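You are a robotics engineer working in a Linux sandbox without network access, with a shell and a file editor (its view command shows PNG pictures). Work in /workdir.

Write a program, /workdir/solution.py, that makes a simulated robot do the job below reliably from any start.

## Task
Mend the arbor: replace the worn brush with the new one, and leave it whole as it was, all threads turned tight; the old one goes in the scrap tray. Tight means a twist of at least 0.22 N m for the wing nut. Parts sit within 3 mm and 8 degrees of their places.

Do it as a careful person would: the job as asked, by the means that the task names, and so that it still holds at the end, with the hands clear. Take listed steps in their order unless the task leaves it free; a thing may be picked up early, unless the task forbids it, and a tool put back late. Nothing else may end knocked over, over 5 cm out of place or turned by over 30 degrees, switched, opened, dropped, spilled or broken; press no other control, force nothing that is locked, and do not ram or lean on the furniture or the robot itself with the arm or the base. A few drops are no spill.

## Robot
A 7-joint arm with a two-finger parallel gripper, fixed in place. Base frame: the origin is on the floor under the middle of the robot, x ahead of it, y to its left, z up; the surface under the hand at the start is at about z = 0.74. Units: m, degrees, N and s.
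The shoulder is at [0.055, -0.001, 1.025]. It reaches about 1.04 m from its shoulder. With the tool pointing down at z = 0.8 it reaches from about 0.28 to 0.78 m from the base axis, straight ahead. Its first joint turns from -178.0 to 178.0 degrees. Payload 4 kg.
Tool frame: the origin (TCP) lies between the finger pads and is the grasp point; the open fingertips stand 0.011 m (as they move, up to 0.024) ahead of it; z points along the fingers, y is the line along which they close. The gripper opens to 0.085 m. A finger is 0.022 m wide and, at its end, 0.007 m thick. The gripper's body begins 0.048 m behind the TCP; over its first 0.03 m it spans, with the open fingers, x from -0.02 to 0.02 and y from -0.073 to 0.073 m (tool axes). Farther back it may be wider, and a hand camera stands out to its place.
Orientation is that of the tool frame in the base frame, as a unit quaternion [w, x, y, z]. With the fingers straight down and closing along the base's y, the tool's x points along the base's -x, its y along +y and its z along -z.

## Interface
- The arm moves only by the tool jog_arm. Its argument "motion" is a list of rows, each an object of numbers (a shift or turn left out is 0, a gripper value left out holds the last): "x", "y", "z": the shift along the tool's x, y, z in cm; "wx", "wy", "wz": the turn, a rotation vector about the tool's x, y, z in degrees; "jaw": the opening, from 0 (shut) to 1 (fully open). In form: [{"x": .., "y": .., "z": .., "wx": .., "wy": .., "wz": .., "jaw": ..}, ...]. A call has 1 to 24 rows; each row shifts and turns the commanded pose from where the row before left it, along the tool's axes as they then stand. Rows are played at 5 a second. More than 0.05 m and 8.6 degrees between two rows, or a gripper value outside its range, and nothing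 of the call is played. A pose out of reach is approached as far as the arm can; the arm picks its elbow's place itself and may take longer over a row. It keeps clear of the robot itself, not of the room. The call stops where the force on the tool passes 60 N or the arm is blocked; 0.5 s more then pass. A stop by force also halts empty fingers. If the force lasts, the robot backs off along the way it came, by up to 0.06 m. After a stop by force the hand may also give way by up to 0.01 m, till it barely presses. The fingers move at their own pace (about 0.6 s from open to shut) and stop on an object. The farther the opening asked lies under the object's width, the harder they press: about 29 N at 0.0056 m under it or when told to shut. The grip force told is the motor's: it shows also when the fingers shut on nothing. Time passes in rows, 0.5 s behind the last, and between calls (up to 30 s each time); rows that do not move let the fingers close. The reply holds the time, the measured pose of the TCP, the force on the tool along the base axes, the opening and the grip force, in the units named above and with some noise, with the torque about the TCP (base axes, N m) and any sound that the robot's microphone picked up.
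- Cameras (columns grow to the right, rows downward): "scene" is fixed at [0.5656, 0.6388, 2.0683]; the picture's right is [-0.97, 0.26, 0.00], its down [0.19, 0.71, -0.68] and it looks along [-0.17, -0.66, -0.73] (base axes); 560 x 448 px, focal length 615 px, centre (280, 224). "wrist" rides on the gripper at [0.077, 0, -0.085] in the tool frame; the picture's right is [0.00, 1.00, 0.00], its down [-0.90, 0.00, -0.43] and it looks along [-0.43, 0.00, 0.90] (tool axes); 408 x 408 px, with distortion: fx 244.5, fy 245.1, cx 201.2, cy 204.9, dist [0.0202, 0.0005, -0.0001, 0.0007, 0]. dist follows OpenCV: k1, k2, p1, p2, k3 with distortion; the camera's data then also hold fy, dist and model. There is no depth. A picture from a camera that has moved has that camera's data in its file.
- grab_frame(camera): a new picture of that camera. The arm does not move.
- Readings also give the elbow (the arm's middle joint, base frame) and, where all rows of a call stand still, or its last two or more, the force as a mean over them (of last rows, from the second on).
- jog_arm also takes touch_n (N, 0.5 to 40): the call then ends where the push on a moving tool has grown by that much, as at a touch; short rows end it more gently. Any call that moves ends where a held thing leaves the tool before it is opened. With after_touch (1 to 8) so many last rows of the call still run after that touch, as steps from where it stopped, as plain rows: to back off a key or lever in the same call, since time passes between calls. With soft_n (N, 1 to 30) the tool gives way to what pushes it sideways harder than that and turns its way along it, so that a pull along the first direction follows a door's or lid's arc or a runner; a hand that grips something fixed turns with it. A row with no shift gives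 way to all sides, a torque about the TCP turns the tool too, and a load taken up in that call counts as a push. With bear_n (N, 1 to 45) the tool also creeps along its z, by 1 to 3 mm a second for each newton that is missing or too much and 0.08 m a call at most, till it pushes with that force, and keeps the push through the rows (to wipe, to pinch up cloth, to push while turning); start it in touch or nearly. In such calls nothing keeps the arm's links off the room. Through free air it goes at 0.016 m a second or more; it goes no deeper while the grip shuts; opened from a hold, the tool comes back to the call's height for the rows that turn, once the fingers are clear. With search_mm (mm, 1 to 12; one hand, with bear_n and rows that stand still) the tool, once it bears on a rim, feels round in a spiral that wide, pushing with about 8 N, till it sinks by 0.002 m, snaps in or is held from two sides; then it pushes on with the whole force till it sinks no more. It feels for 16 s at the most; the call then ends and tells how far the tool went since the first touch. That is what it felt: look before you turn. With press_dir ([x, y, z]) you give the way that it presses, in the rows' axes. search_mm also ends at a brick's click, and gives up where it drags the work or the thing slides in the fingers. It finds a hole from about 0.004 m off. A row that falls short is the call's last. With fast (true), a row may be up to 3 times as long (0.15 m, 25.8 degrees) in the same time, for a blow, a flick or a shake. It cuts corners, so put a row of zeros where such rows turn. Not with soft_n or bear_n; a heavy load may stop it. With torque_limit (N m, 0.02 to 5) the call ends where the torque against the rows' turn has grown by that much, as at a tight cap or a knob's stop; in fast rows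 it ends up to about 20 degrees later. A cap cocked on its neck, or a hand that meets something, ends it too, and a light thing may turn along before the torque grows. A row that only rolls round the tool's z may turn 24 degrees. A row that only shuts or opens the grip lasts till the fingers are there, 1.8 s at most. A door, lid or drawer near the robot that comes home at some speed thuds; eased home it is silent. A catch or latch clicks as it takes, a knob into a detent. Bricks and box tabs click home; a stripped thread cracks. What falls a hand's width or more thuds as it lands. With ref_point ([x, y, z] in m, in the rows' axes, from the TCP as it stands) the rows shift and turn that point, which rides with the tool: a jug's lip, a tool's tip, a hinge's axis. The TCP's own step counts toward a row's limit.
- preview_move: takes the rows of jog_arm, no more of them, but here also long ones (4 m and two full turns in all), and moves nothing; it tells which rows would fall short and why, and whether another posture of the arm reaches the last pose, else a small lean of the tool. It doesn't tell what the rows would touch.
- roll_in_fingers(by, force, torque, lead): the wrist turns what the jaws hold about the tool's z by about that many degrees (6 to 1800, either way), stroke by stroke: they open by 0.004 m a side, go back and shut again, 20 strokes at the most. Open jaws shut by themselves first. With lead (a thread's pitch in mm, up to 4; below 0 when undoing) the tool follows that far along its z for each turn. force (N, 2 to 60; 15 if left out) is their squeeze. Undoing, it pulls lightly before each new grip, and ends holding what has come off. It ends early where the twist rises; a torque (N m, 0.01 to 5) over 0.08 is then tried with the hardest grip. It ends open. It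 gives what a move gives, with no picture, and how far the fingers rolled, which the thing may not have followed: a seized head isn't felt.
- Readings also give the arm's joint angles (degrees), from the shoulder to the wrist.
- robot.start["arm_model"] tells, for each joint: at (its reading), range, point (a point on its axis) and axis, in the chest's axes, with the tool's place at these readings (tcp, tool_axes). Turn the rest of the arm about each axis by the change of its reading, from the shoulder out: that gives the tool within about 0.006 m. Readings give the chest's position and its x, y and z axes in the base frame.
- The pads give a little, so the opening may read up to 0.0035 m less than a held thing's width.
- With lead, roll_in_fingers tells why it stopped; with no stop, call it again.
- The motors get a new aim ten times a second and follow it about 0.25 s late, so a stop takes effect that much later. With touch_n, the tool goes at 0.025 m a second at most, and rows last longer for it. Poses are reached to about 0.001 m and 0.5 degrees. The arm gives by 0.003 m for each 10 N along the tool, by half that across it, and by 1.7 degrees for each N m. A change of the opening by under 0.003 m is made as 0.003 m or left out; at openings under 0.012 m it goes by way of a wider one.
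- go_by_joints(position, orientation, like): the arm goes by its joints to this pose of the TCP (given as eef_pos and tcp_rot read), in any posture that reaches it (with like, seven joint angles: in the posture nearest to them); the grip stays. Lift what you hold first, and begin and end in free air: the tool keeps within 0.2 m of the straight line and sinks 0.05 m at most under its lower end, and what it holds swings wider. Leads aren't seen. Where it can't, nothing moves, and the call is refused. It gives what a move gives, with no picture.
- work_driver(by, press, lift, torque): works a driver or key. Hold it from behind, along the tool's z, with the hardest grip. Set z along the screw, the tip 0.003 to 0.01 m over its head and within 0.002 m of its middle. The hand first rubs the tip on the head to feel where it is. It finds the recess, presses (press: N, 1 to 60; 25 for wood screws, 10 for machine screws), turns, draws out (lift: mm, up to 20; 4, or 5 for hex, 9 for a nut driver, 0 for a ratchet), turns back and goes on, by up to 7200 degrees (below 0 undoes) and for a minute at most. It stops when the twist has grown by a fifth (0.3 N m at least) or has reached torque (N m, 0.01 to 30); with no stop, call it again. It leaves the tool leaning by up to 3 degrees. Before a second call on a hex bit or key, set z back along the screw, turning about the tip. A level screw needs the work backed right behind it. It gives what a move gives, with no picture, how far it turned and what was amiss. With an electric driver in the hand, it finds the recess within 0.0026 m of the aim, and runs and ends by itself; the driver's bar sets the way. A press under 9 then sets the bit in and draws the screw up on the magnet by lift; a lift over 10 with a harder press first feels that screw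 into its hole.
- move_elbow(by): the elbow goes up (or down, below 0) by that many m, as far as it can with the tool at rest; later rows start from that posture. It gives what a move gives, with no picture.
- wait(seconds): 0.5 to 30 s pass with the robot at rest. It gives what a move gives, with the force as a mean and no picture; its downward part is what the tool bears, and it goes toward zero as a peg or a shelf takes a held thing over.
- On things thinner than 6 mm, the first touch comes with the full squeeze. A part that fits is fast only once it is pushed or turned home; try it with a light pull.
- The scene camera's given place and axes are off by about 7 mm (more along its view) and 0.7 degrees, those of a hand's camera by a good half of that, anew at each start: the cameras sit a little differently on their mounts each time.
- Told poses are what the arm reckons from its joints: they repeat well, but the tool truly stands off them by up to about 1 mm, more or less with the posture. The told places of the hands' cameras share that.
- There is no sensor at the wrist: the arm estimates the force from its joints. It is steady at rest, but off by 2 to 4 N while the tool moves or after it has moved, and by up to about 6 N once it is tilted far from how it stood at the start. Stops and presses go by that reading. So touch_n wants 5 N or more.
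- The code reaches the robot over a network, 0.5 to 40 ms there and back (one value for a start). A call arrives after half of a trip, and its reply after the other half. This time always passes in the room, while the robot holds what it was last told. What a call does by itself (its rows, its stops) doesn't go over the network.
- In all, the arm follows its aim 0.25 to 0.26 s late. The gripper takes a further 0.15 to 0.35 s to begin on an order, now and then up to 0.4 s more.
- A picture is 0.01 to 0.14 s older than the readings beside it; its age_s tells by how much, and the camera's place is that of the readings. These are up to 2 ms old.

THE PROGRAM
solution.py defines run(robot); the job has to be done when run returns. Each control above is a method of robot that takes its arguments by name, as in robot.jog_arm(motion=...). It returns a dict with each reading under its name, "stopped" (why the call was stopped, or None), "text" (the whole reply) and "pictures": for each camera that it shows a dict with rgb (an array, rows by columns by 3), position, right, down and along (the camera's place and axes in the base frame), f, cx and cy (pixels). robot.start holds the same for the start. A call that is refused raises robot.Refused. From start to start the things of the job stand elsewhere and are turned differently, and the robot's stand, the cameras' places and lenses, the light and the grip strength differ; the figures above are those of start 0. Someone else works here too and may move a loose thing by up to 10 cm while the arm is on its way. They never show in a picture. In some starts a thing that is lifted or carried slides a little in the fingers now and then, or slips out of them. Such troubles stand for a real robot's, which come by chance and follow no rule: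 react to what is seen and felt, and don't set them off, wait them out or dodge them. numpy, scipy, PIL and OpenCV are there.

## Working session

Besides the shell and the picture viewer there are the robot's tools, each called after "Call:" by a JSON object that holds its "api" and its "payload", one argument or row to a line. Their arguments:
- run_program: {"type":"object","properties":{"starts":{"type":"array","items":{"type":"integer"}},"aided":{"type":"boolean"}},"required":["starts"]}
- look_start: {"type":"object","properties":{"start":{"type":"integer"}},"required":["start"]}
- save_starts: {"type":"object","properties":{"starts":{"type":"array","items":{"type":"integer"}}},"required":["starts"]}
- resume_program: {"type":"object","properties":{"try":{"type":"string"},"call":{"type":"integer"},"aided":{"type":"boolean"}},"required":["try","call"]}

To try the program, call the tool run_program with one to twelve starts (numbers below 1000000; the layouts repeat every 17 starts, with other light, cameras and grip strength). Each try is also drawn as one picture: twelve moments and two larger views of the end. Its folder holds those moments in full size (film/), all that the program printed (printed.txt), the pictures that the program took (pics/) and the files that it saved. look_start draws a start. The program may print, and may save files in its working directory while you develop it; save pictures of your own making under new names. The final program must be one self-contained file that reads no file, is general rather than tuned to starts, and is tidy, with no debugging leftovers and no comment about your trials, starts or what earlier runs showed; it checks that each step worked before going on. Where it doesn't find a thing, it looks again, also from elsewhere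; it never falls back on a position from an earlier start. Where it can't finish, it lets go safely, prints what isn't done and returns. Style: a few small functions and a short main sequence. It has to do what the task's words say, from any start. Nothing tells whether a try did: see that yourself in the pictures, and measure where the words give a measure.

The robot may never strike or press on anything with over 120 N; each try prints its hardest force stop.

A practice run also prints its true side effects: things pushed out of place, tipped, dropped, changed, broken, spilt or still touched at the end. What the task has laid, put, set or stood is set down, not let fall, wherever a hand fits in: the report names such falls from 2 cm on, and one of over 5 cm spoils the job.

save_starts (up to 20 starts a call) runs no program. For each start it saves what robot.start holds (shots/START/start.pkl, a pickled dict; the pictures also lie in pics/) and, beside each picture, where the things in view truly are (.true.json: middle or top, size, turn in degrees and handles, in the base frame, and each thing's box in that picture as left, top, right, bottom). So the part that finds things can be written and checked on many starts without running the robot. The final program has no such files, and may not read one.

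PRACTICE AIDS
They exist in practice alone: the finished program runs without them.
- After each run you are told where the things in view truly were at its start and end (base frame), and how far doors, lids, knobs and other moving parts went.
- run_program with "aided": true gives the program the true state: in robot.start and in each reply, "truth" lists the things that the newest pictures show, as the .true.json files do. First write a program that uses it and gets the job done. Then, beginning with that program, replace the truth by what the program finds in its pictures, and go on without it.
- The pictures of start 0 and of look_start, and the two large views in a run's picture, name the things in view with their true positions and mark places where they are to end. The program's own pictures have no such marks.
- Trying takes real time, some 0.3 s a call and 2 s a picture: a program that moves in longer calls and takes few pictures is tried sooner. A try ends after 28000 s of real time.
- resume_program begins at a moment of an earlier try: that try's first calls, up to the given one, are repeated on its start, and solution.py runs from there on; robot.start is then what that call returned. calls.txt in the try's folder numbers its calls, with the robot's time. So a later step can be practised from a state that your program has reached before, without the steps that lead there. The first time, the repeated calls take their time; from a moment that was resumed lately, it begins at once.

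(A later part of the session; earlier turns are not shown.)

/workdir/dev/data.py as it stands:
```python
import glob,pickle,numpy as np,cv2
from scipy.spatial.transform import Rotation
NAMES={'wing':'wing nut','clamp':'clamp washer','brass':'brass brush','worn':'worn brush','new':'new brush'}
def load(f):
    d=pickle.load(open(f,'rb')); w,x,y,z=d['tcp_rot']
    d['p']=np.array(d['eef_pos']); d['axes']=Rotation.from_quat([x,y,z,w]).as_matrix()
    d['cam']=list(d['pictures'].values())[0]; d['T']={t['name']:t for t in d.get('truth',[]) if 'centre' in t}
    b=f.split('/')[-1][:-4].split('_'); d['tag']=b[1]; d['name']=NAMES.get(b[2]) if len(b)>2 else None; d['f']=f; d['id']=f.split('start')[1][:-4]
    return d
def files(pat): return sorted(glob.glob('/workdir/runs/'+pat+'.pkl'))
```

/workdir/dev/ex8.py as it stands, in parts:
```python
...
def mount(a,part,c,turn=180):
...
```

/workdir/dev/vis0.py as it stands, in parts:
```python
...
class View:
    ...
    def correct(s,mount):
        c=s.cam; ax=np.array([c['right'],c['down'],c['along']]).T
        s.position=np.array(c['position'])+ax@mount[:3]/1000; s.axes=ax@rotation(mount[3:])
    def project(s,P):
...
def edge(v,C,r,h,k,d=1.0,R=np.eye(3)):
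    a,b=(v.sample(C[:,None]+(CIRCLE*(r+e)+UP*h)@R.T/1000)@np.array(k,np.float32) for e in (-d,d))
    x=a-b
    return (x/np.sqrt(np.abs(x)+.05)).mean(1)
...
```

View /workdir/m.png

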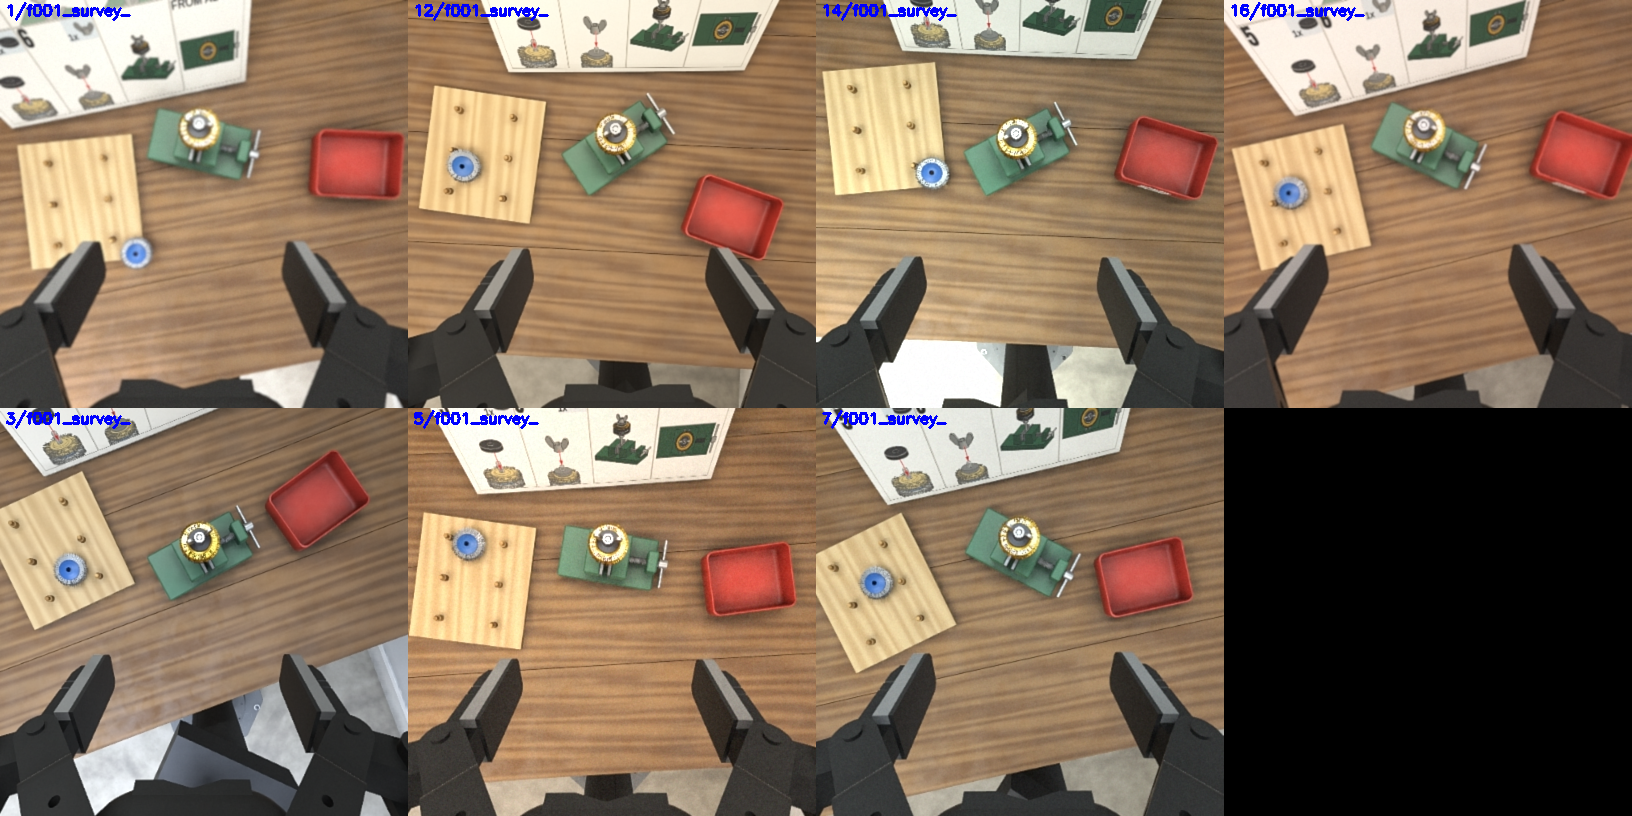

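```bash
cd /workdir; cat > dev/head.py <<'E'
"""Replace the worn brush on the arbor with the new one and tighten the wing nut again."""
from collections import namedtuple

import cv2
import numpy as np
from scipy.optimize import least_squares
from scipy.spatial.transform import Rotation

TABLE = 0.74
TIP = TABLE + 0.128     # upper end of the arbor
CARRY = TABLE + 0.185   # at this height of the hand a held part clears the arbor
PITCH = 0.00125
SHOULDER = np.array([0.055, 0.0, 1.025])
UP = np.array([0.0, 0.0, 1.0])
CIRCLE = np.array([[np.cos(a), np.sin(a), 0.0] for a in np.linspace(0, 2 * np.pi, 32, endpoint=False)])

# Colours as log(red / green), log(blue / green).
COLOURS = dict(grey=(0.0, 0.02), green=(-0.25, -0.15), wood=(0.21, -0.26), gold=(0.18, -0.8),
               rust=(0.5, -0.42), red=(0.68, -0.06), blue=(-0.32, 0.39))

# A round edge, in mm: its radius, the heights over the part's foot at which its near and far
# halves show, and the mix of log red, green and blue that is higher inside it than outside.
Edge = namedtuple('Edge', 'radius near far mix')
BORE = Edge(4.2, 12, 12, (-0.5, -0.5, 0))

# width: between the jaws; seat: height of its foot on the arbor; bite: fingertips over its foot.
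Part = namedtuple('Part', 'name width seat bite colour rim bore')
NUT = Part('wing nut', 0.015, TABLE + 0.118, 0.002, 'grey', Edge(6.5, 10.5, 10.5, (0, 0, 1)), Edge(4.2, 10.5, 10.5, (0, 0, -1)))
WASHER = Part('clamp washer', 0.032, TABLE + 0.112, 0.0015, 'grey', Edge(16, 0, 6, (-1, 0, 0)), Edge(4.2, 6, 0, (1, 0, 0)))
BRASS = Part('brass brush', 0.058, TABLE + 0.1, 0.0025, 'gold', Edge(28, 6, 8, (0, 1, -1)), BORE)
WORN = Part('worn brush', 0.058, TABLE + 0.088, 0.002, 'rust', Edge(17.4, 10, 10, (1, 0, 0)), BORE)
NEW = Part('new brush', 0.058, TABLE + 0.088, 0.002, 'blue', Edge(17.4, 10, 10, (-1, 0, 1)), BORE)
BACKING = WASHER._replace(name='backing washer', seat=TABLE + 0.082)


class Stuck(Exception):
    """The job cannot go on."""


def at(p, z):
    return np.array([p[0], p[1], z])


def rotation(degrees):
    return Rotation.from_rotvec(degrees, degrees=True).as_matrix()


def azimuth(p):
    return np.degrees(np.arctan2(p[1] - SHOULDER[1], p[0] - SHOULDER[0]))


def apart(p, q):
    """Level distance."""
    return np.linalg.norm((p - q)[..., :2], axis=-1)


def grid(middle, reach, step):
    line = np.arange(-reach, reach + step / 2, step)
    return middle + np.stack([*np.meshgrid(line, line), np.zeros((len(line), len(line)))], -1)

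E
cat > dev/see.py <<'E'

class View:
    """A picture that can be read at points in the room."""

    def __init__(self, camera, mount=np.zeros(6)):
        self.camera = camera
        self.image = np.log(camera['rgb'].astype(np.float32) + 12)
        self.remount(mount)

    def remount(self, mount):
        """Correct the camera's told place by a shift (mm) and a turn (degrees) in its own axes."""
        axes = np.array([self.camera[name] for name in ('right', 'down', 'along')]).T
        self.position = self.camera['position'] + axes @ mount[:3] / 1000
        self.axes = axes @ rotation(mount[3:])

    def pixel(self, points):
        camera, local = self.camera, (points - self.position) @ self.axes
        depth = np.maximum(local[..., 2], 0.01)
        x, y = local[..., 0] / depth, local[..., 1] / depth
        k1, k2, p1, p2, k3 = camera.get('dist', np.zeros(5))
        r = x * x + y * y
        gain = 1 + r * (k1 + r * (k2 + r * k3))
        u, v = x * gain + 2 * p1 * x * y + p2 * (r + 2 * x * x), y * gain + p1 * (r + 2 * y * y) + 2 * p2 * x * y
        return np.stack([camera['cx'] + camera['f'] * u, camera['cy'] + camera.get('fy', camera['f']) * v], -1)

    def read(self, points):
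        """Log RGB at a table of points; what lies outside the picture reads black."""
        return cv2.remap(self.image, self.pixel(points).astype(np.float32), None, cv2.INTER_LINEAR, borderValue=(2.5,) * 3)

    def shows(self, points, *colours):
        pixels = self.read(points)
        chroma = pixels[..., None, ::2] - pixels[..., None, 1:2]
        nearest = np.linalg.norm(chroma - np.float32(list(COLOURS.values())), axis=-1).argmin(-1)
        return np.isin(nearest, [list(COLOURS).index(colour) for colour in colours])

    def contrast(self, edge, feet):
        """How well the edge shows for each of the given places of the part's foot."""
        heights = np.where(CIRCLE @ (self.position - feet.mean(0)) > 0, edge.near, edge.far)[:, None] * UP
        span = 2.5 if edge.radius > 20 else 1.0
        inner, outer = (self.read(feet[:, None] + (CIRCLE * (edge.radius + side) + heights) / 1000) for side in (-span, span))
        step = (inner - outer) @ np.float32(edge.mix)
        return (step / np.sqrt(np.abs(step) + 0.05)).mean(1)


def locate(view, part, guess, reach, mounted=False):
    """The foot of the part, if it shows within reach of the guess and at its height."""
    feet = grid(guess, reach, 0.0015).reshape(-1, 3)
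    face = CIRCLE[::2] * min(0.012, part.rim.radius / 1200) + UP * part.rim.far / 1000
    feet = feet[view.shows(feet[:, None] + face, part.colour).mean(1) > 0.55]
    if not len(feet):
        return None
    edges = [part.rim] if mounted and part is not NUT else [part.rim, part.bore]
    foot = feet[sum(view.contrast(edge, feet) for edge in edges).argmax()]
    feet = grid(foot, 0.0016, 0.0001).reshape(-1, 3)
    scores = np.array([view.contrast(edge, feet) for edge in edges])
    best = scores.sum(0).argmax()
    locate.s = scores[:, best]
    return feet[best]


def calibrate(views, feet):
    """The camera's true mount and the nut's place, from where the nut shows in several views."""
    ring = UP * NUT.rim.far / 1000
    seen = [view.pixel(foot + ring) for view, foot in zip(views, feet)]

    def misfit(x):
        for view in views:
            view.remount(x[:6])
        errors = [view.pixel(feet[0] + ring + at(x[6:], 0) / 1000) - pixel for view, pixel in zip(views, seen)]
        return np.concatenate([x[:3] / 3, x[3:6] / 0.3, np.ravel(errors) / 0.4])

    fit = least_squares(misfit, np.zeros(8))
    calibrate.r = fit.fun[6:] * .4
    return fit.x[:6], feet[0] + at(fit.x[6:], 0) / 1000


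def patch(view, colour, middle, reach):
    """Middle, sides and direction of the long side of the largest patch of that colour."""
    points = grid(middle, reach, 0.003)
    mask = cv2.medianBlur(view.shows(points, colour).astype(np.uint8), 5)
    count, labels, stats, _ = cv2.connectedComponentsWithStats(cv2.dilate(mask, np.ones((5, 5), np.uint8)))
    if count < 2:
        return None
    inside = points[(labels == 1 + stats[1:, cv2.CC_STAT_AREA].argmax()) & (mask > 0)]
    centre, sides, angle = cv2.minAreaRect(np.float32(inside[:, :2] * 1000))
    return at(np.array(centre) / 1000, middle[2]), np.sort(sides) / 1000, angle + 90 * (sides[0] < sides[1])
E
cat > dev/lib.py <<'E'
exec(open('/workdir/dev/head.py').read()); exec(open('/workdir/dev/see.py').read())
from data import *
PARTS={p.name:p for p in (NUT,WASHER,BRASS,WORN,NEW)}
HALF={'wing nut':.0103,'clamp washer':.003}
def foot(t): return np.array(t['centre'])-UP*HALF.get(t['name'],.006)
def cal(r,first=2):
    ds=[load(f) for f in sorted(glob.glob(r+'/f00[%d-5]*'%first))]; c0=at(ds[-1]['T']['wing nut']['centre'],NUT.seat)
    vs=[View(d['cam']) for d in ds]; m,c=calibrate(vs,[locate(v,NUT,c0,.014,True) for v in vs]); return m,c,c0
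E
cat > dev/t3.py <<'E'
from lib import *
import collections,json,sys
E=collections.defaultdict(list)
for r in sorted(glob.glob('/workdir/runs/01[24]_*')):
    m,c,c0=cal(r,int(sys.argv[1])); print(r[-8:],m.round(2),((c-c0)*1000).round(1),abs(calibrate.r).max().round(2))
    for f in sorted(glob.glob(r+'/f0*.pkl'))[2:]:
        d=load(f); n=d['name']
        if not n or n not in d['T']: continue
        v=View(d['cam'],m); p=PARTS[n]; t=foot(d['T'][n]); mounted=apart(t,c0)<.003 and t[2]<TIP-.002
        if mounted and n!='wing nut' and d['tag']!='stuck': t[2]=p.seat
        x=locate(v,p,t,.012,mounted)
        key=(n,d['tag'],bool(mounted))
        if x is None: print('NONE',d['id']); continue
        e=(x-t-(c-c0))@d['axes']*1000
        E[key].append([*e[:2],*np.resize(locate.s,2)])
        if np.hypot(*e[:2])>2: print('BAD',d['id'],e.round(1),locate.s.round(2),d['T'][n]['tilt'])
for k in sorted(E):
    x=np.array(E[k]); print(k,len(x),'mean',x[:,:2].mean(0).round(1),'sd',x[:,:2].std(0).round(1),'min score',x[:,2:].min(0).round(2),'med',np.median(x[:,2:],0).round(2))
E
python3 dev/t3.py 2
```

```text
2_start1 [ 3.67  2.78  3.83 -0.29  0.07 -0.02] [ 0.5 -1.7  0. ] 0.46
BAD 1/f016_parked_clamp [ 4.7 -0.9  0. ] [0.23 0.13] 0
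BAD 1/f050_near_clamp [ 4.2 -0.8 -0. ] [0.21 0.14] 0
BAD 1/f051_around_clamp [-3.2  7.2 -0. ] [0.06 0.29] 0
BAD 1/f052_gripped_clamp [-2.1 -6.2  0. ] [0.09 0.36] 0
_start12 [-4.29 -1.04  3.09 -0.16 -0.12  0.01] [-0.2 -0.   0. ] 0.32
BAD 12/f014_carried_clamp [ 2.2 -0.4 -0. ] [0.47 0.71] 0
BAD 12/f015_overspot_clamp [2.2 0.6 0. ] [0.38 0.33] 0
BAD 12/f021_overspot_brass [ 2.1 -0.7  0. ] [0.72 1.29] 1
BAD 12/f045_stuck_new [ 2.  -0.5 -0. ] [0.7] 1
BAD 12/f046_seated_new [ 2.2 -0.7  0. ] [0.63] 1
BAD 12/f050_around_brass [ 2.7 -1.   0. ] [0.77 1.27] 0
BAD 12/f060_around_clamp [ 4.8 -0.9  0. ] [0.28 0.19] 0
BAD 12/f061_gripped_clamp [ 4.9 -0.1  0. ] [0.32 0.17] 0
BAD 12/f074_seated_wing [ 2.  -0.4 -0. ] [0.56 1.04] 0
_start14 [ 2.92 -3.95 -1.17  0.21 -0.07 -0.08] [0.2 0.9 0. ] 0.19
BAD 14/f059_around_clamp [2.8 3.5 0. ] [0.23 0.13] 0
BAD 14/f060_gripped_clamp [-2.4 -7.8 -0. ] [0.07 0.44] 0
_start16 [ 3.54  1.98  3.97 -0.31 -0.02 -0.06] [0.2 0.6 0. ] 0.37
BAD 16/f015_overspot_clamp [-4.5 -6.4 -0. ] [0.13 0.36] 0
BAD 16/f030_far_new [ 0.5 -2.2 -0. ] [0.58 0.62] 0
BAD 16/f043_near_brass [14.3  1.5  0. ] [0.73 1.04] 0
BAD 16/f055_around_clamp [ 3.6  1.6 -0. ] [0.26 0.16] 0
BAD 16/f056_gripped_clamp [ 0.2 -7.1 -0. ] [0.08 0.41] 0
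4_start3 [ 1.75  1.06 -1.06  0.01  0.19  0.07] [ 0.2 -0.8  0. ] 0.3
BAD 3/f021_overspot_brass [-1.9  8.7  0. ] [0.08 0.84] 0
BAD 3/f057_far_clamp [10.8  2.6 -0. ] [0.14 0.17] 0
BAD 3/f059_around_clamp [10.6  3.7 -0. ] [0.13 0.31] 0
BAD 3/f060_gripped_clamp [-2.5 -7.3  0. ] [0.09 0.45] 0
BAD 3/f064_seated_clamp [ 6.5 -2.2  0. ] [0.34] 0
4_start5 [ 1.37 -1.36 -0.77  0.09  0.07  0.01] [0.4 1.2 0. ] 0.16
BAD 5/f046_seated_new [-12.3   0.7  -0.1] [0.19] 1
BAD 5/f059_around_clamp [3.7 0.3 0. ] [0.26 0.18] 0
BAD 5/f060_gripped_clamp [-1.9 -7.2 -0. ] [0.1  0.41] 0
4_start7 [-1.96  1.92  2.34 -0.21 -0.15 -0.04] [-0.7 -0.7  0. ] 0.2
BAD 7/f058_around_clamp [ 2.9  2.6 -0. ] [0.25 0.14] 0
BAD 7/f059_gripped_clamp [ 4.5 11.9 -0. ] [0.19 0.3 ] 0
('brass brush', 'around', False) 8 mean [0.4 0.1] sd [0.9 0.5] min score [0.77 1.15] med [0.81 1.28]
('brass brush', 'attip', False) 7 mean [0.3 0.3] sd [0.6 0.4] min score [0.74 0.93] med [0.82 1.08]
('brass brush', 'carried', False) 8 mean [0.3 0.2] sd [0.7 0.4] min score [0.65 1.01] med [0.73 1.04]
('brass brush', 'far', False) 9 mean [-0.  -0.1] sd [0.4 0.7] min score [0.58 0.67] med [0.77 0.92]
('brass brush', 'gripped', False) 8 mean [0.3 0. ] sd [0.6 0.5] min score [0.74 1.15] med [0.8 1.3]
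('brass brush', 'gripped', True) 7 mean [0.4 0. ] sd [0.7 0.3] min score [0.8 0.8] med [0.83 0.83]
('brass brush', 'lifted', False) 15 mean [0.3 0.1] sd [0.7 0.5] min score [0.71 0.88] med [0.76 1.12]
('brass brush', 'mounted', True) 7 mean [-0.3 -0. ] sd [0.5 0.4] min score [0.77 0.77] med [0.82 0.82]
('brass brush', 'near', False) 9 mean [1.5 0.2] sd [4.5 0.6] min score [0.7  0.92] med [0.8  1.14]
('brass brush', 'onarbor', True) 7 mean [0.1 0.1] sd [0.5 0.5] min score [0.79 0.79] med [0.81 0.81]
('brass brush', 'overarbor', False) 7 mean [0.3 0.1] sd [0.6 0.3] min score [0.72 0.87] med [0.79 1.06]
('brass brush', 'overspot', False) 8 mean [0.2 1.1] sd [1.1 2.9] min score [0.08 0.84] med [0.79 1.29]
('brass brush', 'parked', False) 7 mean [0.2 0.1] sd [0.5 0.3] min score [0.7  0.94] med [0.81 1.13]
('brass brush', 'seated', True) 7 mean [ 0.2 -0. ] sd [0.6 0.4] min score [0.79 0.79] med [0.81 0.81]
('brass brush', 'stuck', True) 4 mean [ 0.  -0.1] sd [0.4 0.6] min score [0.77 0.77] med [0.82 0.82]
('clamp washer', 'around', False) 7 mean [3.6 2.6] sd [3.7 2.4] min score [0.06 0.13] med [0.25 0.18]
('clamp washer', 'attip', False) 7 mean [0.3 0.1] sd [0.5 0.6] min score [0.43 0.74] med [0.59 0.77]
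('clamp washer', 'carried', False) 7 mean [0.3 0.2] sd [1.  0.4] min score [0.36 0.51] med [0.53 0.64]
('clamp washer', 'far', False) 7 mean [1.7 0.6] sd [3.7 1. ] min score [ 0.14 -0.16] med [ 0.59 -0.02]
('clamp washer', 'gripped', False) 7 mean [ 0.1 -3.4] sd [3.  6.7] min score [0.07 0.17] med [0.09 0.41]
('clamp washer', 'gripped', True) 7 mean [0.7 0.2] sd [0.4 0.4] min score [0.31 0.31] med [0.54 0.54]
('clamp washer', 'lifted', False) 14 mean [0.1 0. ] sd [0.7 0.4] min score [0.39 0.42] med [0.56 0.64]
('clamp washer', 'mounted', True) 7 mean [0.1 0. ] sd [0.3 0.5] min score [0.67 0.67] med [0.8 0.8]
('clamp washer', 'near', False) 7 mean [0.4 0. ] sd [1.6 0.7] min score [ 0.21 -0.18] med [ 0.62 -0.15]
('clamp washer', 'onarbor', True) 7 mean [ 0.1 -0.1] sd [0.4 0.4] min score [0.74 0.74] med [0.81 0.81]
('clamp washer', 'overarbor', False) 7 mean [0.2 0.1] sd [0.7 0.3] min score [0.48 0.6 ] med [0.62 0.66]
('clamp washer', 'overspot', False) 7 mean [-0.4 -0.5] sd [1.8 2.6] min score [0.13 0.22] med [0.37 0.33]
('clamp washer', 'parked', False) 7 mean [0.6 0. ] sd [1.8 0.7] min score [ 0.23 -0.16] med [ 0.62 -0.14]
('clamp washer', 'seated', True) 7 mean [ 1.5 -0.1] sd [2.1 1.1] min score [0.34 0.34] med [0.55 0.55]
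('new brush', 'around', False) 11 mean [0.6 0.2] sd [0.5 0.4] min score [0.5 1.1] med [0.69 1.25]
('new brush', 'attip', False) 7 mean [ 0.3 -0. ] sd [0.5 0.5] min score [0.57 1.02] med [0.69 1.21]
('new brush', 'blocked', False) 2 mean [0.5 0.3] sd [0.  0.1] min score [0.59 1.2 ] med [0.68 1.26]
('new brush', 'carried', False) 3 mean [0.8 0.4] sd [0.4 0.9] min score [0.49 1.03] med [0.53 1.1 ]
('new brush', 'far', False) 13 mean [0.1 0. ] sd [0.4 0.8] min score [0.57 0.59] med [0.6  0.79]
('new brush', 'gripped', False) 11 mean [0.6 0.2] sd [0.6 0.5] min score [0.5  1.12] med [0.67 1.24]
('new brush', 'lifted', False) 10 mean [0.8 0. ] sd [0.6 0.4] min score [0.52 1.05] med [0.68 1.14]
('new brush', 'mounted', True) 7 mean [0.5 0.1] sd [0.5 0.4] min score [0.55 0.55] med [0.59 0.59]
('new brush', 'near', False) 13 mean [0.2 0.2] sd [0.4 0.4] min score [0.59 0.85] med [0.68 1.1 ]
('new brush', 'overarbor', False) 7 mean [0.4 0.2] sd [0.6 0.4] min score [0.52 0.98] med [0.68 1.19]
('new brush', 'overspot', False) 3 mean [1.1 0.5] sd [0.3 0.8] min score [0.5  1.13] med [0.54 1.28]
('new brush', 'parked', False) 3 mean [0.4 0.3] sd [0.2 0.1] min score [0.68 1.09] med [0.69 1.18]
('new brush', 'seated', True) 7 mean [-1.   0.1] sd [4.6 0.6] min score [0.19 0.19] med [0.6 0.6]
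('new brush', 'stuck', False) 1 mean [0.7 0.3] sd [0. 0.] min score [0.69 1.26] med [0.69 1.26]
('new brush', 'stuck', True) 3 mean [ 1.  -0.3] sd [0.8 0.3] min score [0.63 0.63] med [0.7 0.7]
('wing nut', 'arbor', True) 7 mean [-0.   0.1] sd [0.2 0.1] min score [0.66 0.38] med [0.85 0.58]
('wing nut', 'around', False) 8 mean [-0.3  0.1] sd [0.7 0.4] min score [0.76 1.15] med [0.88 1.34]
('wing nut', 'attip', False) 7 mean [ 0.1 -0.1] sd [0.7 0.3] min score [0.34 0.73] med [0.52 0.89]
('wing nut', 'cal', True) 21 mean [-0.2 -0. ] sd [0.1 0.1] min score [0.68 0.44] med [0.87 0.67]
('wing nut', 'carried', False) 7 mean [-0.1  0.1] sd [0.4 0.4] min score [0.79 1.06] med [0.9  1.18]
('wing nut', 'end', True) 7 mean [ 0.2 -0.1] sd [0.4 0.2] min score [0.75 0.56] med [0.86 0.69]
('wing nut', 'far', False) 8 mean [-0.4  0.1] sd [0.4 0.2] min score [0.57 0.67] med [0.81 1.02]
('wing nut', 'gripped', False) 15 mean [-0.3 -0.2] sd [0.7 0.4] min score [0.35 0.8 ] med [0.84 1.21]
('wing nut', 'lifted', False) 15 mean [-0.1  0.1] sd [0.7 0.4] min score [0.42 0.49] med [0.8  1.12]
('wing nut', 'near', False) 8 mean [-0.4 -0. ] sd [0.4 0.4] min score [0.74 0.97] med [0.93 1.22]
('wing nut', 'overarbor', False) 7 mean [-0.2  0.2] sd [0.8 0.5] min score [0.39 0.4 ] med [0.53 0.74]
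('wing nut', 'overspot', False) 7 mean [-0.1  0. ] sd [0.6 0.4] min score [0.88 1.12] med [0.98 1.28]
('wing nut', 'parked', False) 7 mean [-0.1  0.2] sd [0.4 0.3] min score [0.74 0.93] med [0.92 1.2 ]
('wing nut', 'seat', True) 1 mean [0.6 0.2] sd [0. 0.] min score [0.75 1.11] med [0.75 1.11]
('wing nut', 'seated', True) 7 mean [ 0.5 -0.1] sd [0.7 0.2] min score [0.39 0.97] med [0.56 1.12]
('wing nut', 'started', True) 7 mean [ 0.2 -0.1] sd [0.5 0.3] min score [0.36 0.87] med [0.54 0.98]
('wing nut', 'stuck', False) 1 mean [-0.1 -0.4] sd [0. 0.] min score [0.55 0.99] med [0.55 0.99]
('worn brush', 'carried', False) 7 mean [0.2 0.1] sd [0.7 0.5] min score [0.55 1.07] med [0.64 1.1 ]
('worn brush', 'gripped', True) 7 mean [0.4 0. ] sd [0.3 0.4] min score [0.45 0.45] med [0.57 0.57]
('worn brush', 'lifted', False) 7 mean [0.5 0.1] sd [0.6 0.4] min score [0.49 1.  ] med [0.63 1.14]
('worn brush', 'onarbor', True) 7 mean [-0.1 -0. ] sd [0.3 0.2] min score [0.46 0.46] med [0.53 0.53]
('worn brush', 'overspot', False) 7 mean [0.4 0. ] sd [0.6 0.5] min score [0.57 1.12] med [0.64 1.17]
('worn brush', 'parked', False) 7 mean [-0.2  0.1] sd [0.8 0.4] min score [0.5  0.91] med [0.57 1.07]
```

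```bash
cd /workdir; sed -i 's/Edge(16, 0, 6, (-1, 0, 0)), Edge(4.2, 6, 0, (1, 0, 0)))/Edge(16, 0, 6, (-1, 0, 0)), None)/' dev/head.py; sed -i 's/edges = \[part.rim\] if mounted and part is not NUT else/edges = [part.rim] if part.bore is None or mounted and part is not NUT else/' dev/see.py; python3 dev/t3.py 2 | grep "clamp\|_start"; python3 dev/t3.py 1 | grep -v "('"; cat > dev/t4.py <<'E'
from lib import *
import sys
r='/workdir/runs/014_start12'
m,c,c0=cal(r)
for f in sorted(glob.glob(r+'/f0*.pkl'))[2:]:
    d=load(f); n=d['name']
    if not n or n not in d['T']: continue
    v=View(d['cam'],m); p=PARTS[n]; t=foot(d['T'][n]); mounted=apart(t,c0)<.003 and t[2]<TIP-.002
    x=locate(v,p,t,.012,mounted)
    if x is None: continue
    print(d['id'],((x-t-(c-c0))@d['axes']*1000).round(1)[:2],((x-d['p'])@d['axes']*1000).round(1),d['cam']['age_s'] if 'age_s' in d['cam'] else '')
E
python3 dev/t4.py
```

```text
2_start1 [ 3.67  2.78  3.83 -0.29  0.07 -0.02] [ 0.5 -1.7  0. ] 0.46
_start12 [-4.29 -1.04  3.09 -0.16 -0.12  0.01] [-0.2 -0.   0. ] 0.32
BAD 12/f014_carried_clamp [ 2.  -0.4 -0. ] [0.48] 0
BAD 12/f015_overspot_clamp [ 3.2 -0.3  0. ] [0.42] 0
BAD 12/f061_gripped_clamp [ 2.  -0.2  0. ] [0.51] 0
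_start14 [ 2.92 -3.95 -1.17  0.21 -0.07 -0.08] [0.2 0.9 0. ] 0.19
_start16 [ 3.54  1.98  3.97 -0.31 -0.02 -0.06] [0.2 0.6 0. ] 0.37
4_start3 [ 1.75  1.06 -1.06  0.01  0.19  0.07] [ 0.2 -0.8  0. ] 0.3
BAD 3/f064_seated_clamp [ 6.5 -2.2  0. ] [0.34] 0
4_start5 [ 1.37 -1.36 -0.77  0.09  0.07  0.01] [0.4 1.2 0. ] 0.16
4_start7 [-1.96  1.92  2.34 -0.21 -0.15 -0.04] [-0.7 -0.7  0. ] 0.2
('clamp washer', 'around', False) 7 mean [0.1 0.2] sd [0.7 0.6] min score [0.44 0.44] med [0.57 0.57]
('clamp washer', 'attip', False) 7 mean [0.3 0.1] sd [0.4 0.5] min score [0.43 0.43] med [0.59 0.59]
('clamp washer', 'carried', False) 7 mean [0.1 0.1] sd [1.1 0.4] min score [0.47 0.47] med [0.54 0.54]
('clamp washer', 'far', False) 7 mean [-0.   0.2] sd [0.5 0.4] min score [0.49 0.49] med [0.6 0.6]
('clamp washer', 'gripped', False) 7 mean [0.3 0.4] sd [0.9 0.6] min score [0.27 0.27] med [0.45 0.45]
('clamp washer', 'gripped', True) 7 mean [0.7 0.2] sd [0.4 0.4] min score [0.31 0.31] med [0.54 0.54]
('clamp washer', 'lifted', False) 14 mean [-0.  0.] sd [0.7 0.5] min score [0.39 0.39] med [0.57 0.57]
('clamp washer', 'mounted', True) 7 mean [0.1 0. ] sd [0.3 0.5] min score [0.67 0.67] med [0.8 0.8]
('clamp washer', 'near', False) 7 mean [-0.3  0.2] sd [0.6 0.6] min score [0.54 0.54] med [0.62 0.62]
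('clamp washer', 'onarbor', True) 7 mean [ 0.1 -0.1] sd [0.4 0.4] min score [0.74 0.74] med [0.81 0.81]
('clamp washer', 'overarbor', False) 7 mean [0.1 0.1] sd [0.7 0.3] min score [0.49 0.49] med [0.63 0.63]
('clamp washer', 'overspot', False) 7 mean [0.5 0.2] sd [1.2 0.4] min score [0.27 0.27] med [0.37 0.37]
('clamp washer', 'parked', False) 7 mean [-0.1  0.1] sd [0.6 0.6] min score [0.54 0.54] med [0.62 0.62]
('clamp washer', 'seated', True) 7 mean [ 1.5 -0.1] sd [2.1 1.1] min score [0.34 0.34] med [0.55 0.55]
2_start1 [ 3.74  2.43  4.65 -0.45  0.04 -0.06] [ 0.4 -1.7  0. ] 0.36
BAD 1/f015_overspot_clamp [1.9 2.8 0. ] [0.28] 0
_start12 [-4.36 -1.06  3.13 -0.17 -0.09  0.03] [-0.2 -0.1  0. ] 0.32
BAD 12/f014_carried_clamp [ 2.  -0.4 -0. ] [0.48] 0
BAD 12/f015_overspot_clamp [ 3.2 -0.3  0. ] [0.42] 0
BAD 12/f021_overspot_brass [ 2.2 -0.7  0. ] [0.73 1.29] 1
BAD 12/f045_stuck_new [ 2.1 -0.6 -0. ] [0.7] 1
BAD 12/f046_seated_new [ 2.2 -0.7  0. ] [0.63] 1
BAD 12/f050_around_brass [ 2.7 -1.   0. ] [0.77 1.27] 0
BAD 12/f051_gripped_brass [ 1.8 -0.9  0. ] [0.74 1.3 ] 1
BAD 12/f074_seated_wing [ 2.  -0.4 -0. ] [0.56 1.04] 0
_start14 [ 3.   -4.07 -0.88  0.15 -0.11 -0.11] [0.2 0.9 0. ] 0.27
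_start16 [ 3.41  1.81  4.45 -0.39  0.03  0.  ] [0.2 0.6 0. ] 0.36
BAD 16/f030_far_new [ 0.2 -2.1 -0. ] [0.58 0.62] 0
BAD 16/f043_near_brass [14.2  1.5  0. ] [0.75 1.04] 0
4_start3 [ 1.92  0.85 -0.61 -0.09  0.12 -0.  ] [ 0.2 -0.8  0. ] 0.36
BAD 3/f012_gripped_clamp [-0.8 -2.5  0. ] [0.3] 0
BAD 3/f021_overspot_brass [-1.9  8.7  0. ] [0.08 0.84] 0
BAD 3/f064_seated_clamp [ 6.6 -2.2  0. ] [0.34] 0
4_start5 [ 1.44 -1.25 -1.02  0.14  0.04 -0.02] [0.4 1.2 0. ] 0.15
BAD 5/f046_seated_new [-12.4   0.8  -0.2] [0.19] 1
4_start7 [-2.19  1.64  2.96 -0.33 -0.05  0.05] [-0.8 -0.7  0. ] 0.32
12/f002_arbor_wing [0.  0.2] [  0.2  -0.6 121.9] 0.101
12/f003_cal_wing [-0.   0.1] [-0.4  0.2 47.6] 0.109
12/f004_cal_wing [-0.2 -0.2] [-0.  -0.5 67.4] 0.121
12/f005_cal_wing [-0.4  0.1] [ 0.6 -0.1 47.3] 0.105
12/f006_gripped_wing [ 1.7 -0.1] [ 3.8 -0.3 25.5] 0.091
12/f007_lifted_wing [ 1.1 -0.5] [ 3.4 -0.4 25.6] 0.118
12/f008_carried_wing [ 1.  -0.5] [ 2.4 -0.9 25.9] 0.107
12/f009_overspot_wing [ 0.9 -0.8] [ 2.1 -1.1 25.9] 0.123
12/f010_parked_wing [ 0.3 -0.1] [ 1.3 -1.3 76.3] 0.105
12/f011_onarbor_clamp [0.3 0.3] [ 0.1  0.8 73.1] 0.105
12/f012_gripped_clamp [ 1.5 -0.5] [ 1.1 -0.7 25.2] 0.118
12/f013_lifted_clamp [1.2 0.1] [ 0.7 -0.7 25.5] 0.12
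12/f014_carried_clamp [ 2.  -0.4] [ 1.5 -0.8 24.6] 0.103
12/f015_overspot_clamp [ 3.2 -0.3] [ 2.8 -0.5 25. ] 0.119
12/f016_parked_clamp [ 0.3 -1.1] [ 0.2 -1.3 75.5] 0.114
12/f017_onarbor_brass [0.6 0.8] [ 0.8  0.5 84.6] 0.123
12/f018_gripped_brass [1.3 0.2] [ 1.1 -0.4 21.4] 0.117
12/f019_lifted_brass [ 1.2 -0.5] [ 1.7 -0.8 21.5] 0.107
12/f020_carried_brass [ 1.8 -0.6] [ 1.4 -1.2 21.5] 0.122
12/f021_overspot_brass [ 2.1 -0.7] [ 2.3 -1.  21.2] 0.104
12/f022_parked_brass [ 1.1 -0.2] [ 1.2 -0.2 71.9] 0.096
12/f023_onarbor_worn [-0.5  0.2] [-0.1 -0.5 97.5] 0.121
12/f024_gripped_worn [ 1.1 -0.4] [ 1.3 -0.8 21.2] 0.091
12/f025_lifted_worn [1.4 0. ] [ 1.  -0.6 21.3] 0.123
12/f026_carried_worn [ 1.5 -0.6] [ 1.3 -1.1 20.7] 0.104
12/f027_overspot_worn [ 1.8 -0.2] [ 0.9 -1.  21.3] 0.097
12/f028_parked_worn [-0.6 -0.5] [-1.  -0.9 70.6] 0.103
12/f030_far_new [-0.6  0.7] [  0.   -0.7 173.6] 0.106
12/f031_near_new [ 0.4 -0.2] [ 0.2  0.3 70.6] 0.106
12/f032_around_new [ 1.1 -0.3] [ 1.  -0.  20.9] 0.109
12/f033_gripped_new [ 1.4 -0.2] [ 1.1 -0.9 21.1] 0.111
12/f034_lifted_new [ 1.5 -0. ] [ 1.8 -0.9 20.2] 0.118
12/f035_carried_new [ 1.3 -0.7] [ 1.5 -0.7 20.5] 0.093
12/f036_overspot_new [ 1.3 -0.4] [ 1.4 -0.7 20.3] 0.118
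12/f037_parked_new [0.3 0.3] [ 1.4 -0.3 71.9] 0.094
12/f038_far_new [-0.4  0.1] [  0.4  -0.8 184.8] 0.103
12/f039_near_new [-0.4  0.3] [-0.4  0.3 70.1] 0.123
12/f040_around_new [1.9 0.1] [ 1.8  0.2 21.3] 0.11
12/f041_gripped_new [ 1.7 -0.7] [ 1.7 -0.8 21.2] 0.113
12/f042_lifted_new [ 2. -0.] [ 2.2 -1.3 20.6] 0.096
12/f043_overarbor_new [ 1.6 -0.7] [ 1.2 -1.1 21.8] 0.11
12/f044_attip_new [ 1.4 -0.6] [ 1.3 -0.9 21.6] 0.104
12/f045_stuck_new [ 2.  -0.5] [ 1.8 -1.  21.3] 0.107
12/f046_seated_new [ 2.2 -0.7] [ 2.  -1.  20.9] 0.1
12/f047_mounted_new [ 0.9 -0.5] [ 0.2  0.3 97.2] 0.091
12/f048_far_brass [-0.1 -2. ] [  0.   -1.2 184.7] 0.091
12/f049_near_brass [ 0.7 -0.8] [ 0.5 -0.7 69.4] 0.115
12/f050_around_brass [ 2.7 -1. ] [ 2.2 -0.5 21.5] 0.112
12/f051_gripped_brass [ 1.7 -0.9] [ 2.3 -0.9 21.4] 0.104
12/f052_lifted_brass [ 1.7 -0.2] [ 1.5 -0.8 21.7] 0.097
12/f053_overarbor_brass [ 1.5 -0.5] [ 2.  -1.1 21.1] 0.095
12/f054_attip_brass [ 1.4 -0.3] [ 1.6 -0.8 21.2] 0.113
12/f055_stuck_brass [ 0.6 -0.3] [ 0.7 -0.9 22. ] 0.092
12/f056_seated_brass [ 1.1 -0.3] [ 1.1 -0.6 21.4] 0.12
12/f057_mounted_brass [ 0.5 -0.4] [-2.1 -0.3 85.1] 0.107
12/f058_far_clamp [-0.9 -0.5] [-1.700e+00  1.000e-01  1.851e+02] 0.098
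12/f059_near_clamp [ 0.4 -1. ] [-0.1 -1.  69.7] 0.098
12/f060_around_clamp [ 1.3 -0.9] [ 1.4 -0.2 25.1] 0.095
12/f061_gripped_clamp [ 2.  -0.2] [ 1.4 -0.8 25.5] 0.097
12/f062_lifted_clamp [1.6 0. ] [ 1.  -0.5 25.8] 0.114
12/f063_overarbor_clamp [ 1.2 -0.3] [ 1.1 -0.7 25. ] 0.113
12/f064_attip_clamp [ 1.3 -0.7] [ 0.8 -1.  25.7] 0.114
12/f065_seated_clamp [ 1.1 -1.1] [ 1.  -1.2 25.3] 0.122
12/f066_mounted_clamp [ 0.  -0.8] [ 0.6  0.2 73. ] 0.109
12/f067_far_wing [-0.9  0.3] [ -1.1  -0.4 185.7] 0.11
12/f068_near_wing [0.4 0.1] [ 0.   0.3 70.6] 0.12
12/f069_around_wing [ 1.1 -0. ] [ 1.8  0.3 26.5] 0.107
12/f070_gripped_wing [ 0.3 -0.3] [ 1.6 -0.8 26.4] 0.1
12/f071_lifted_wing [ 1.2 -0.2] [ 2.2 -0.8 25.6] 0.093
12/f072_overarbor_wing [ 1.6 -0.5] [ 3.5 -0.2 25.8] 0.121
12/f073_attip_wing [ 1.2 -0.1] [ 3.2 -0.1 26.1] 0.106
12/f074_seated_wing [ 2.  -0.4] [ 4.  -0.2 25.9] 0.097
12/f [ 1.2 -0.1] [ 3.2 -0.3 23.3] 0.111
12/f076_end_wing [ 0.7 -0.2] [ 1.4 -0.6 67.9] 0.102
```

```bash
cd /workdir; ls; ls dev runs; cat dev/motion.py
```

```text
dev
m.png
m1.png
ov.py
ov_scene0.png
ov_scene1.png
ov_wrist0.png
ov_wrist1.png
pics
runs
shots
solution.py
start0
dev:
base.py
cam.py
data.py
ex1.py
ex2.py
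ex3.py
ex4.py
ex5.py
ex6.py
ex7.py
ex8.py
ex9.py
head.py
lib.py
mont.py
motion.py
see.py
show.py
t1.py
t2.py
t3.py
t4.py
vis0.py
zoom.py

runs:
002_start1
003_start2
004_start2
005_start2
006_start2
007_start2
009_start6
010_start6
011_start0
012_start1
013_start1
014_start12
014_start14
014_start16
014_start3
014_start5
014_start7
import pickle
from collections import namedtuple

import cv2
import numpy as np
from scipy.optimize import least_squares
from scipy.spatial.transform import Rotation

TABLE = 0.74
TIP = TABLE + 0.128
CARRY = TABLE + 0.185
PITCH = 0.00125
SHOULDER = np.array([0.055, 0.0, 1.025])
UP = np.array([0.0, 0.0, 1.0])

Part = namedtuple('Part', 'name width height seat bite')
NUT = Part('wing nut', 0.015, 0.0105, TABLE + 0.118, 0.002)
WASHER = Part('clamp washer', 0.032, 0.006, TABLE + 0.112, 0.0015)
BRASS = Part('brass brush', 0.058, 0.012, TABLE + 0.100, 0.0025)
WORN = Part('worn brush', 0.058, 0.012, TABLE + 0.088, 0.002)
NEW = Part('new brush', 0.058, 0.012, TABLE + 0.088, 0.002)


class Stuck(Exception):
    pass


def at(xy, z):
    return np.array([xy[0], xy[1], z])


def rotation(vector, degrees=True):
    return Rotation.from_rotvec(vector, degrees=degrees).as_matrix()


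def azimuth(p):
    return np.degrees(np.arctan2(p[1] - SHOULDER[1], p[0] - SHOULDER[0]))


def fingertip(width):
    return np.interp(width, [0.016, 0.039, 0.055, 0.066, 0.085], [0.0242, 0.023, 0.020, 0.0174, 0.011])


def hand_axes(p, turn, lean=0.0):
    heading = rotation(UP * azimuth(p))
    down = rotation(UP * turn) @ np.diag([-1.0, 1.0, -1.0])
    for angle in np.arange(lean, 45, 0.5):
        axes = heading @ rotation([0, -angle, 0]) @ down
        if np.linalg.norm(p - 0.31 * axes[:, 2] - SHOULDER) < 0.724:
            break
    return axes


class Arm:
    def __init__(self, robot):
        self.robot = robot
        self.read(robot.start)
        self.aim, self.aim_axes = self.p, self.axes
        self.quiet = False

    def read(self, reply):
        w, x, y, z = reply['tcp_rot']
        self.reply, self.p = reply, np.array(reply['eef_pos'], float)
        self.axes = Rotation.from_quat([x, y, z, w]).as_matrix()
        self.width = reply['gripper_width']

    def show(self, note=''):
        r = self.reply
        if not self.quiet or r['stopped']:
            LOG(r['time_s'], r['eef_pos'], 'e', ((self.p - self.aim) * 1000).round(1), np.degrees(Rotation.from_matrix(self.axes @ self.aim_axes.T).as_rotvec()).round(1).tolist(), 'psi %.1f' % self.turn(), 'F', r['force'], 'Tz', r['wrist_torque'][2], 'w', r['gripper_width'], r['grasp_force'], 'el', round(r['elbow'][2], 2), r['joint angles'][6], (r['stopped'] or '')[:70], r.get('sound', '') or '', note)

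    def turn(self):
        y = self.aim_axes[:, 1]
        return (np.degrees(np.arctan2(-y[0], y[1])) - azimuth(self.aim)) % 360

    def follow(self, poses, opening=None, **options):
        for first in range(0, len(poses), 24):
            rows, origin = [], self.aim
            for p, axes in poses[first:first + 24]:
                shift = np.round((p - self.aim) @ self.aim_axes * 100, 2)
                turn = np.round(Rotation.from_matrix(self.aim_axes.T @ axes).as_rotvec(degrees=True), 1)
                self.aim = self.aim + self.aim_axes @ shift / 100
                self.aim_axes = self.aim_axes @ rotation(turn)
                rows.append(dict(zip(('x', 'y', 'z', 'wx', 'wy', 'wz'), [*shift.tolist(), *turn.tolist()])))
            if opening is not None:
                rows[0]['jaw'] = round(min(1.0, opening / 0.085), 3)
            self.read(self.robot.jog_arm(motion=rows, **options))
            stopped, way = self.reply['stopped'] or '', self.aim - origin
            if "row's line" in stopped and np.linalg.norm(way) > 0.003:
                self.aim = origin + way * ((self.p - origin) @ way) / (way @ way)
            elif stopped or 'bear_n' in options:
                self.aim, self.aim_axes = self.p, self.axes
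            self.show()
            if stopped:
                return False
        return True

    def grip(self, opening):
        self.follow([(self.aim, self.aim_axes)], opening)
        return self.width

    def shift(self, p, step=0.03, **options):
        count = int(np.linalg.norm(p - self.aim) / step) + 1
        return self.follow([(q, self.aim_axes) for q in np.linspace(self.aim, p, count + 1)[1:]], **options)

    def lower(self, z):
        return not self.shift(at(self.aim, z), 0.002, touch_n=7)

    def roll(self, angle, rise=0.0, step=12, **options):
        shares = np.linspace(0, 1, int(np.ceil(abs(angle) / step)) + 1)[1:]
        return self.follow([(self.aim + UP * rise * s, self.aim_axes @ rotation(-UP * angle * s)) for s in shares], **options)

    def travel(self, p, turn=None, lean=0.0, **options):
        spin = 0.0 if turn is None else turn - self.turn()
        goal = hand_axes(p, self.turn() + spin, lean)
        spin += azimuth(p) - azimuth(self.aim)
        rest = Rotation.from_matrix(goal @ (rotation(UP * spin) @ self.aim_axes).T).as_rotvec(degrees=True)
        count = int(max(np.linalg.norm(p - self.aim) / 0.03, (abs(spin) + np.linalg.norm(rest)) / 8)) + 1
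        return self.follow([(self.aim + (p - self.aim) * s, rotation(rest * s) @ rotation(UP * spin * s) @ self.aim_axes)
                            for s in np.linspace(0, 1, count + 1)[1:]], **options)

    def unfold(self, toward):
        self.shift(at(self.aim, max(self.aim[2], TABLE + 0.38)), opening=0.085)
        p = SHOULDER + rotation(UP * azimuth(toward)) @ [0.4, 0, 0.125]
        axes = hand_axes(p, 180)
        x, y, z, w = Rotation.from_matrix(axes).as_quat().tolist()
        self.read(self.robot.go_by_joints(position=p.tolist(), orientation=[w, x, y, z], like=[float(azimuth(p)), 15, 0, 75, 0, 90, 0]))
        self.aim, self.aim_axes = p, axes
        self.show()

    def twist(self, count=4):
        values = []
        for _ in range(count):
            self.read(self.robot.wait(seconds=0.5))
            values.append(self.reply['wrist_torque'][2])
        LOG('   twist', values, np.mean(values).round(3), 'lag', Rotation.from_matrix(self.axes @ self.aim_axes.T).as_rotvec(degrees=True)[2].round(2))
        return np.mean(values)

_log = open('log.txt', 'w')
def LOG(*a):
    print(*a, file=_log, flush=True)
def SAY(*a):
    print(*a); LOG('>>', *a)
```

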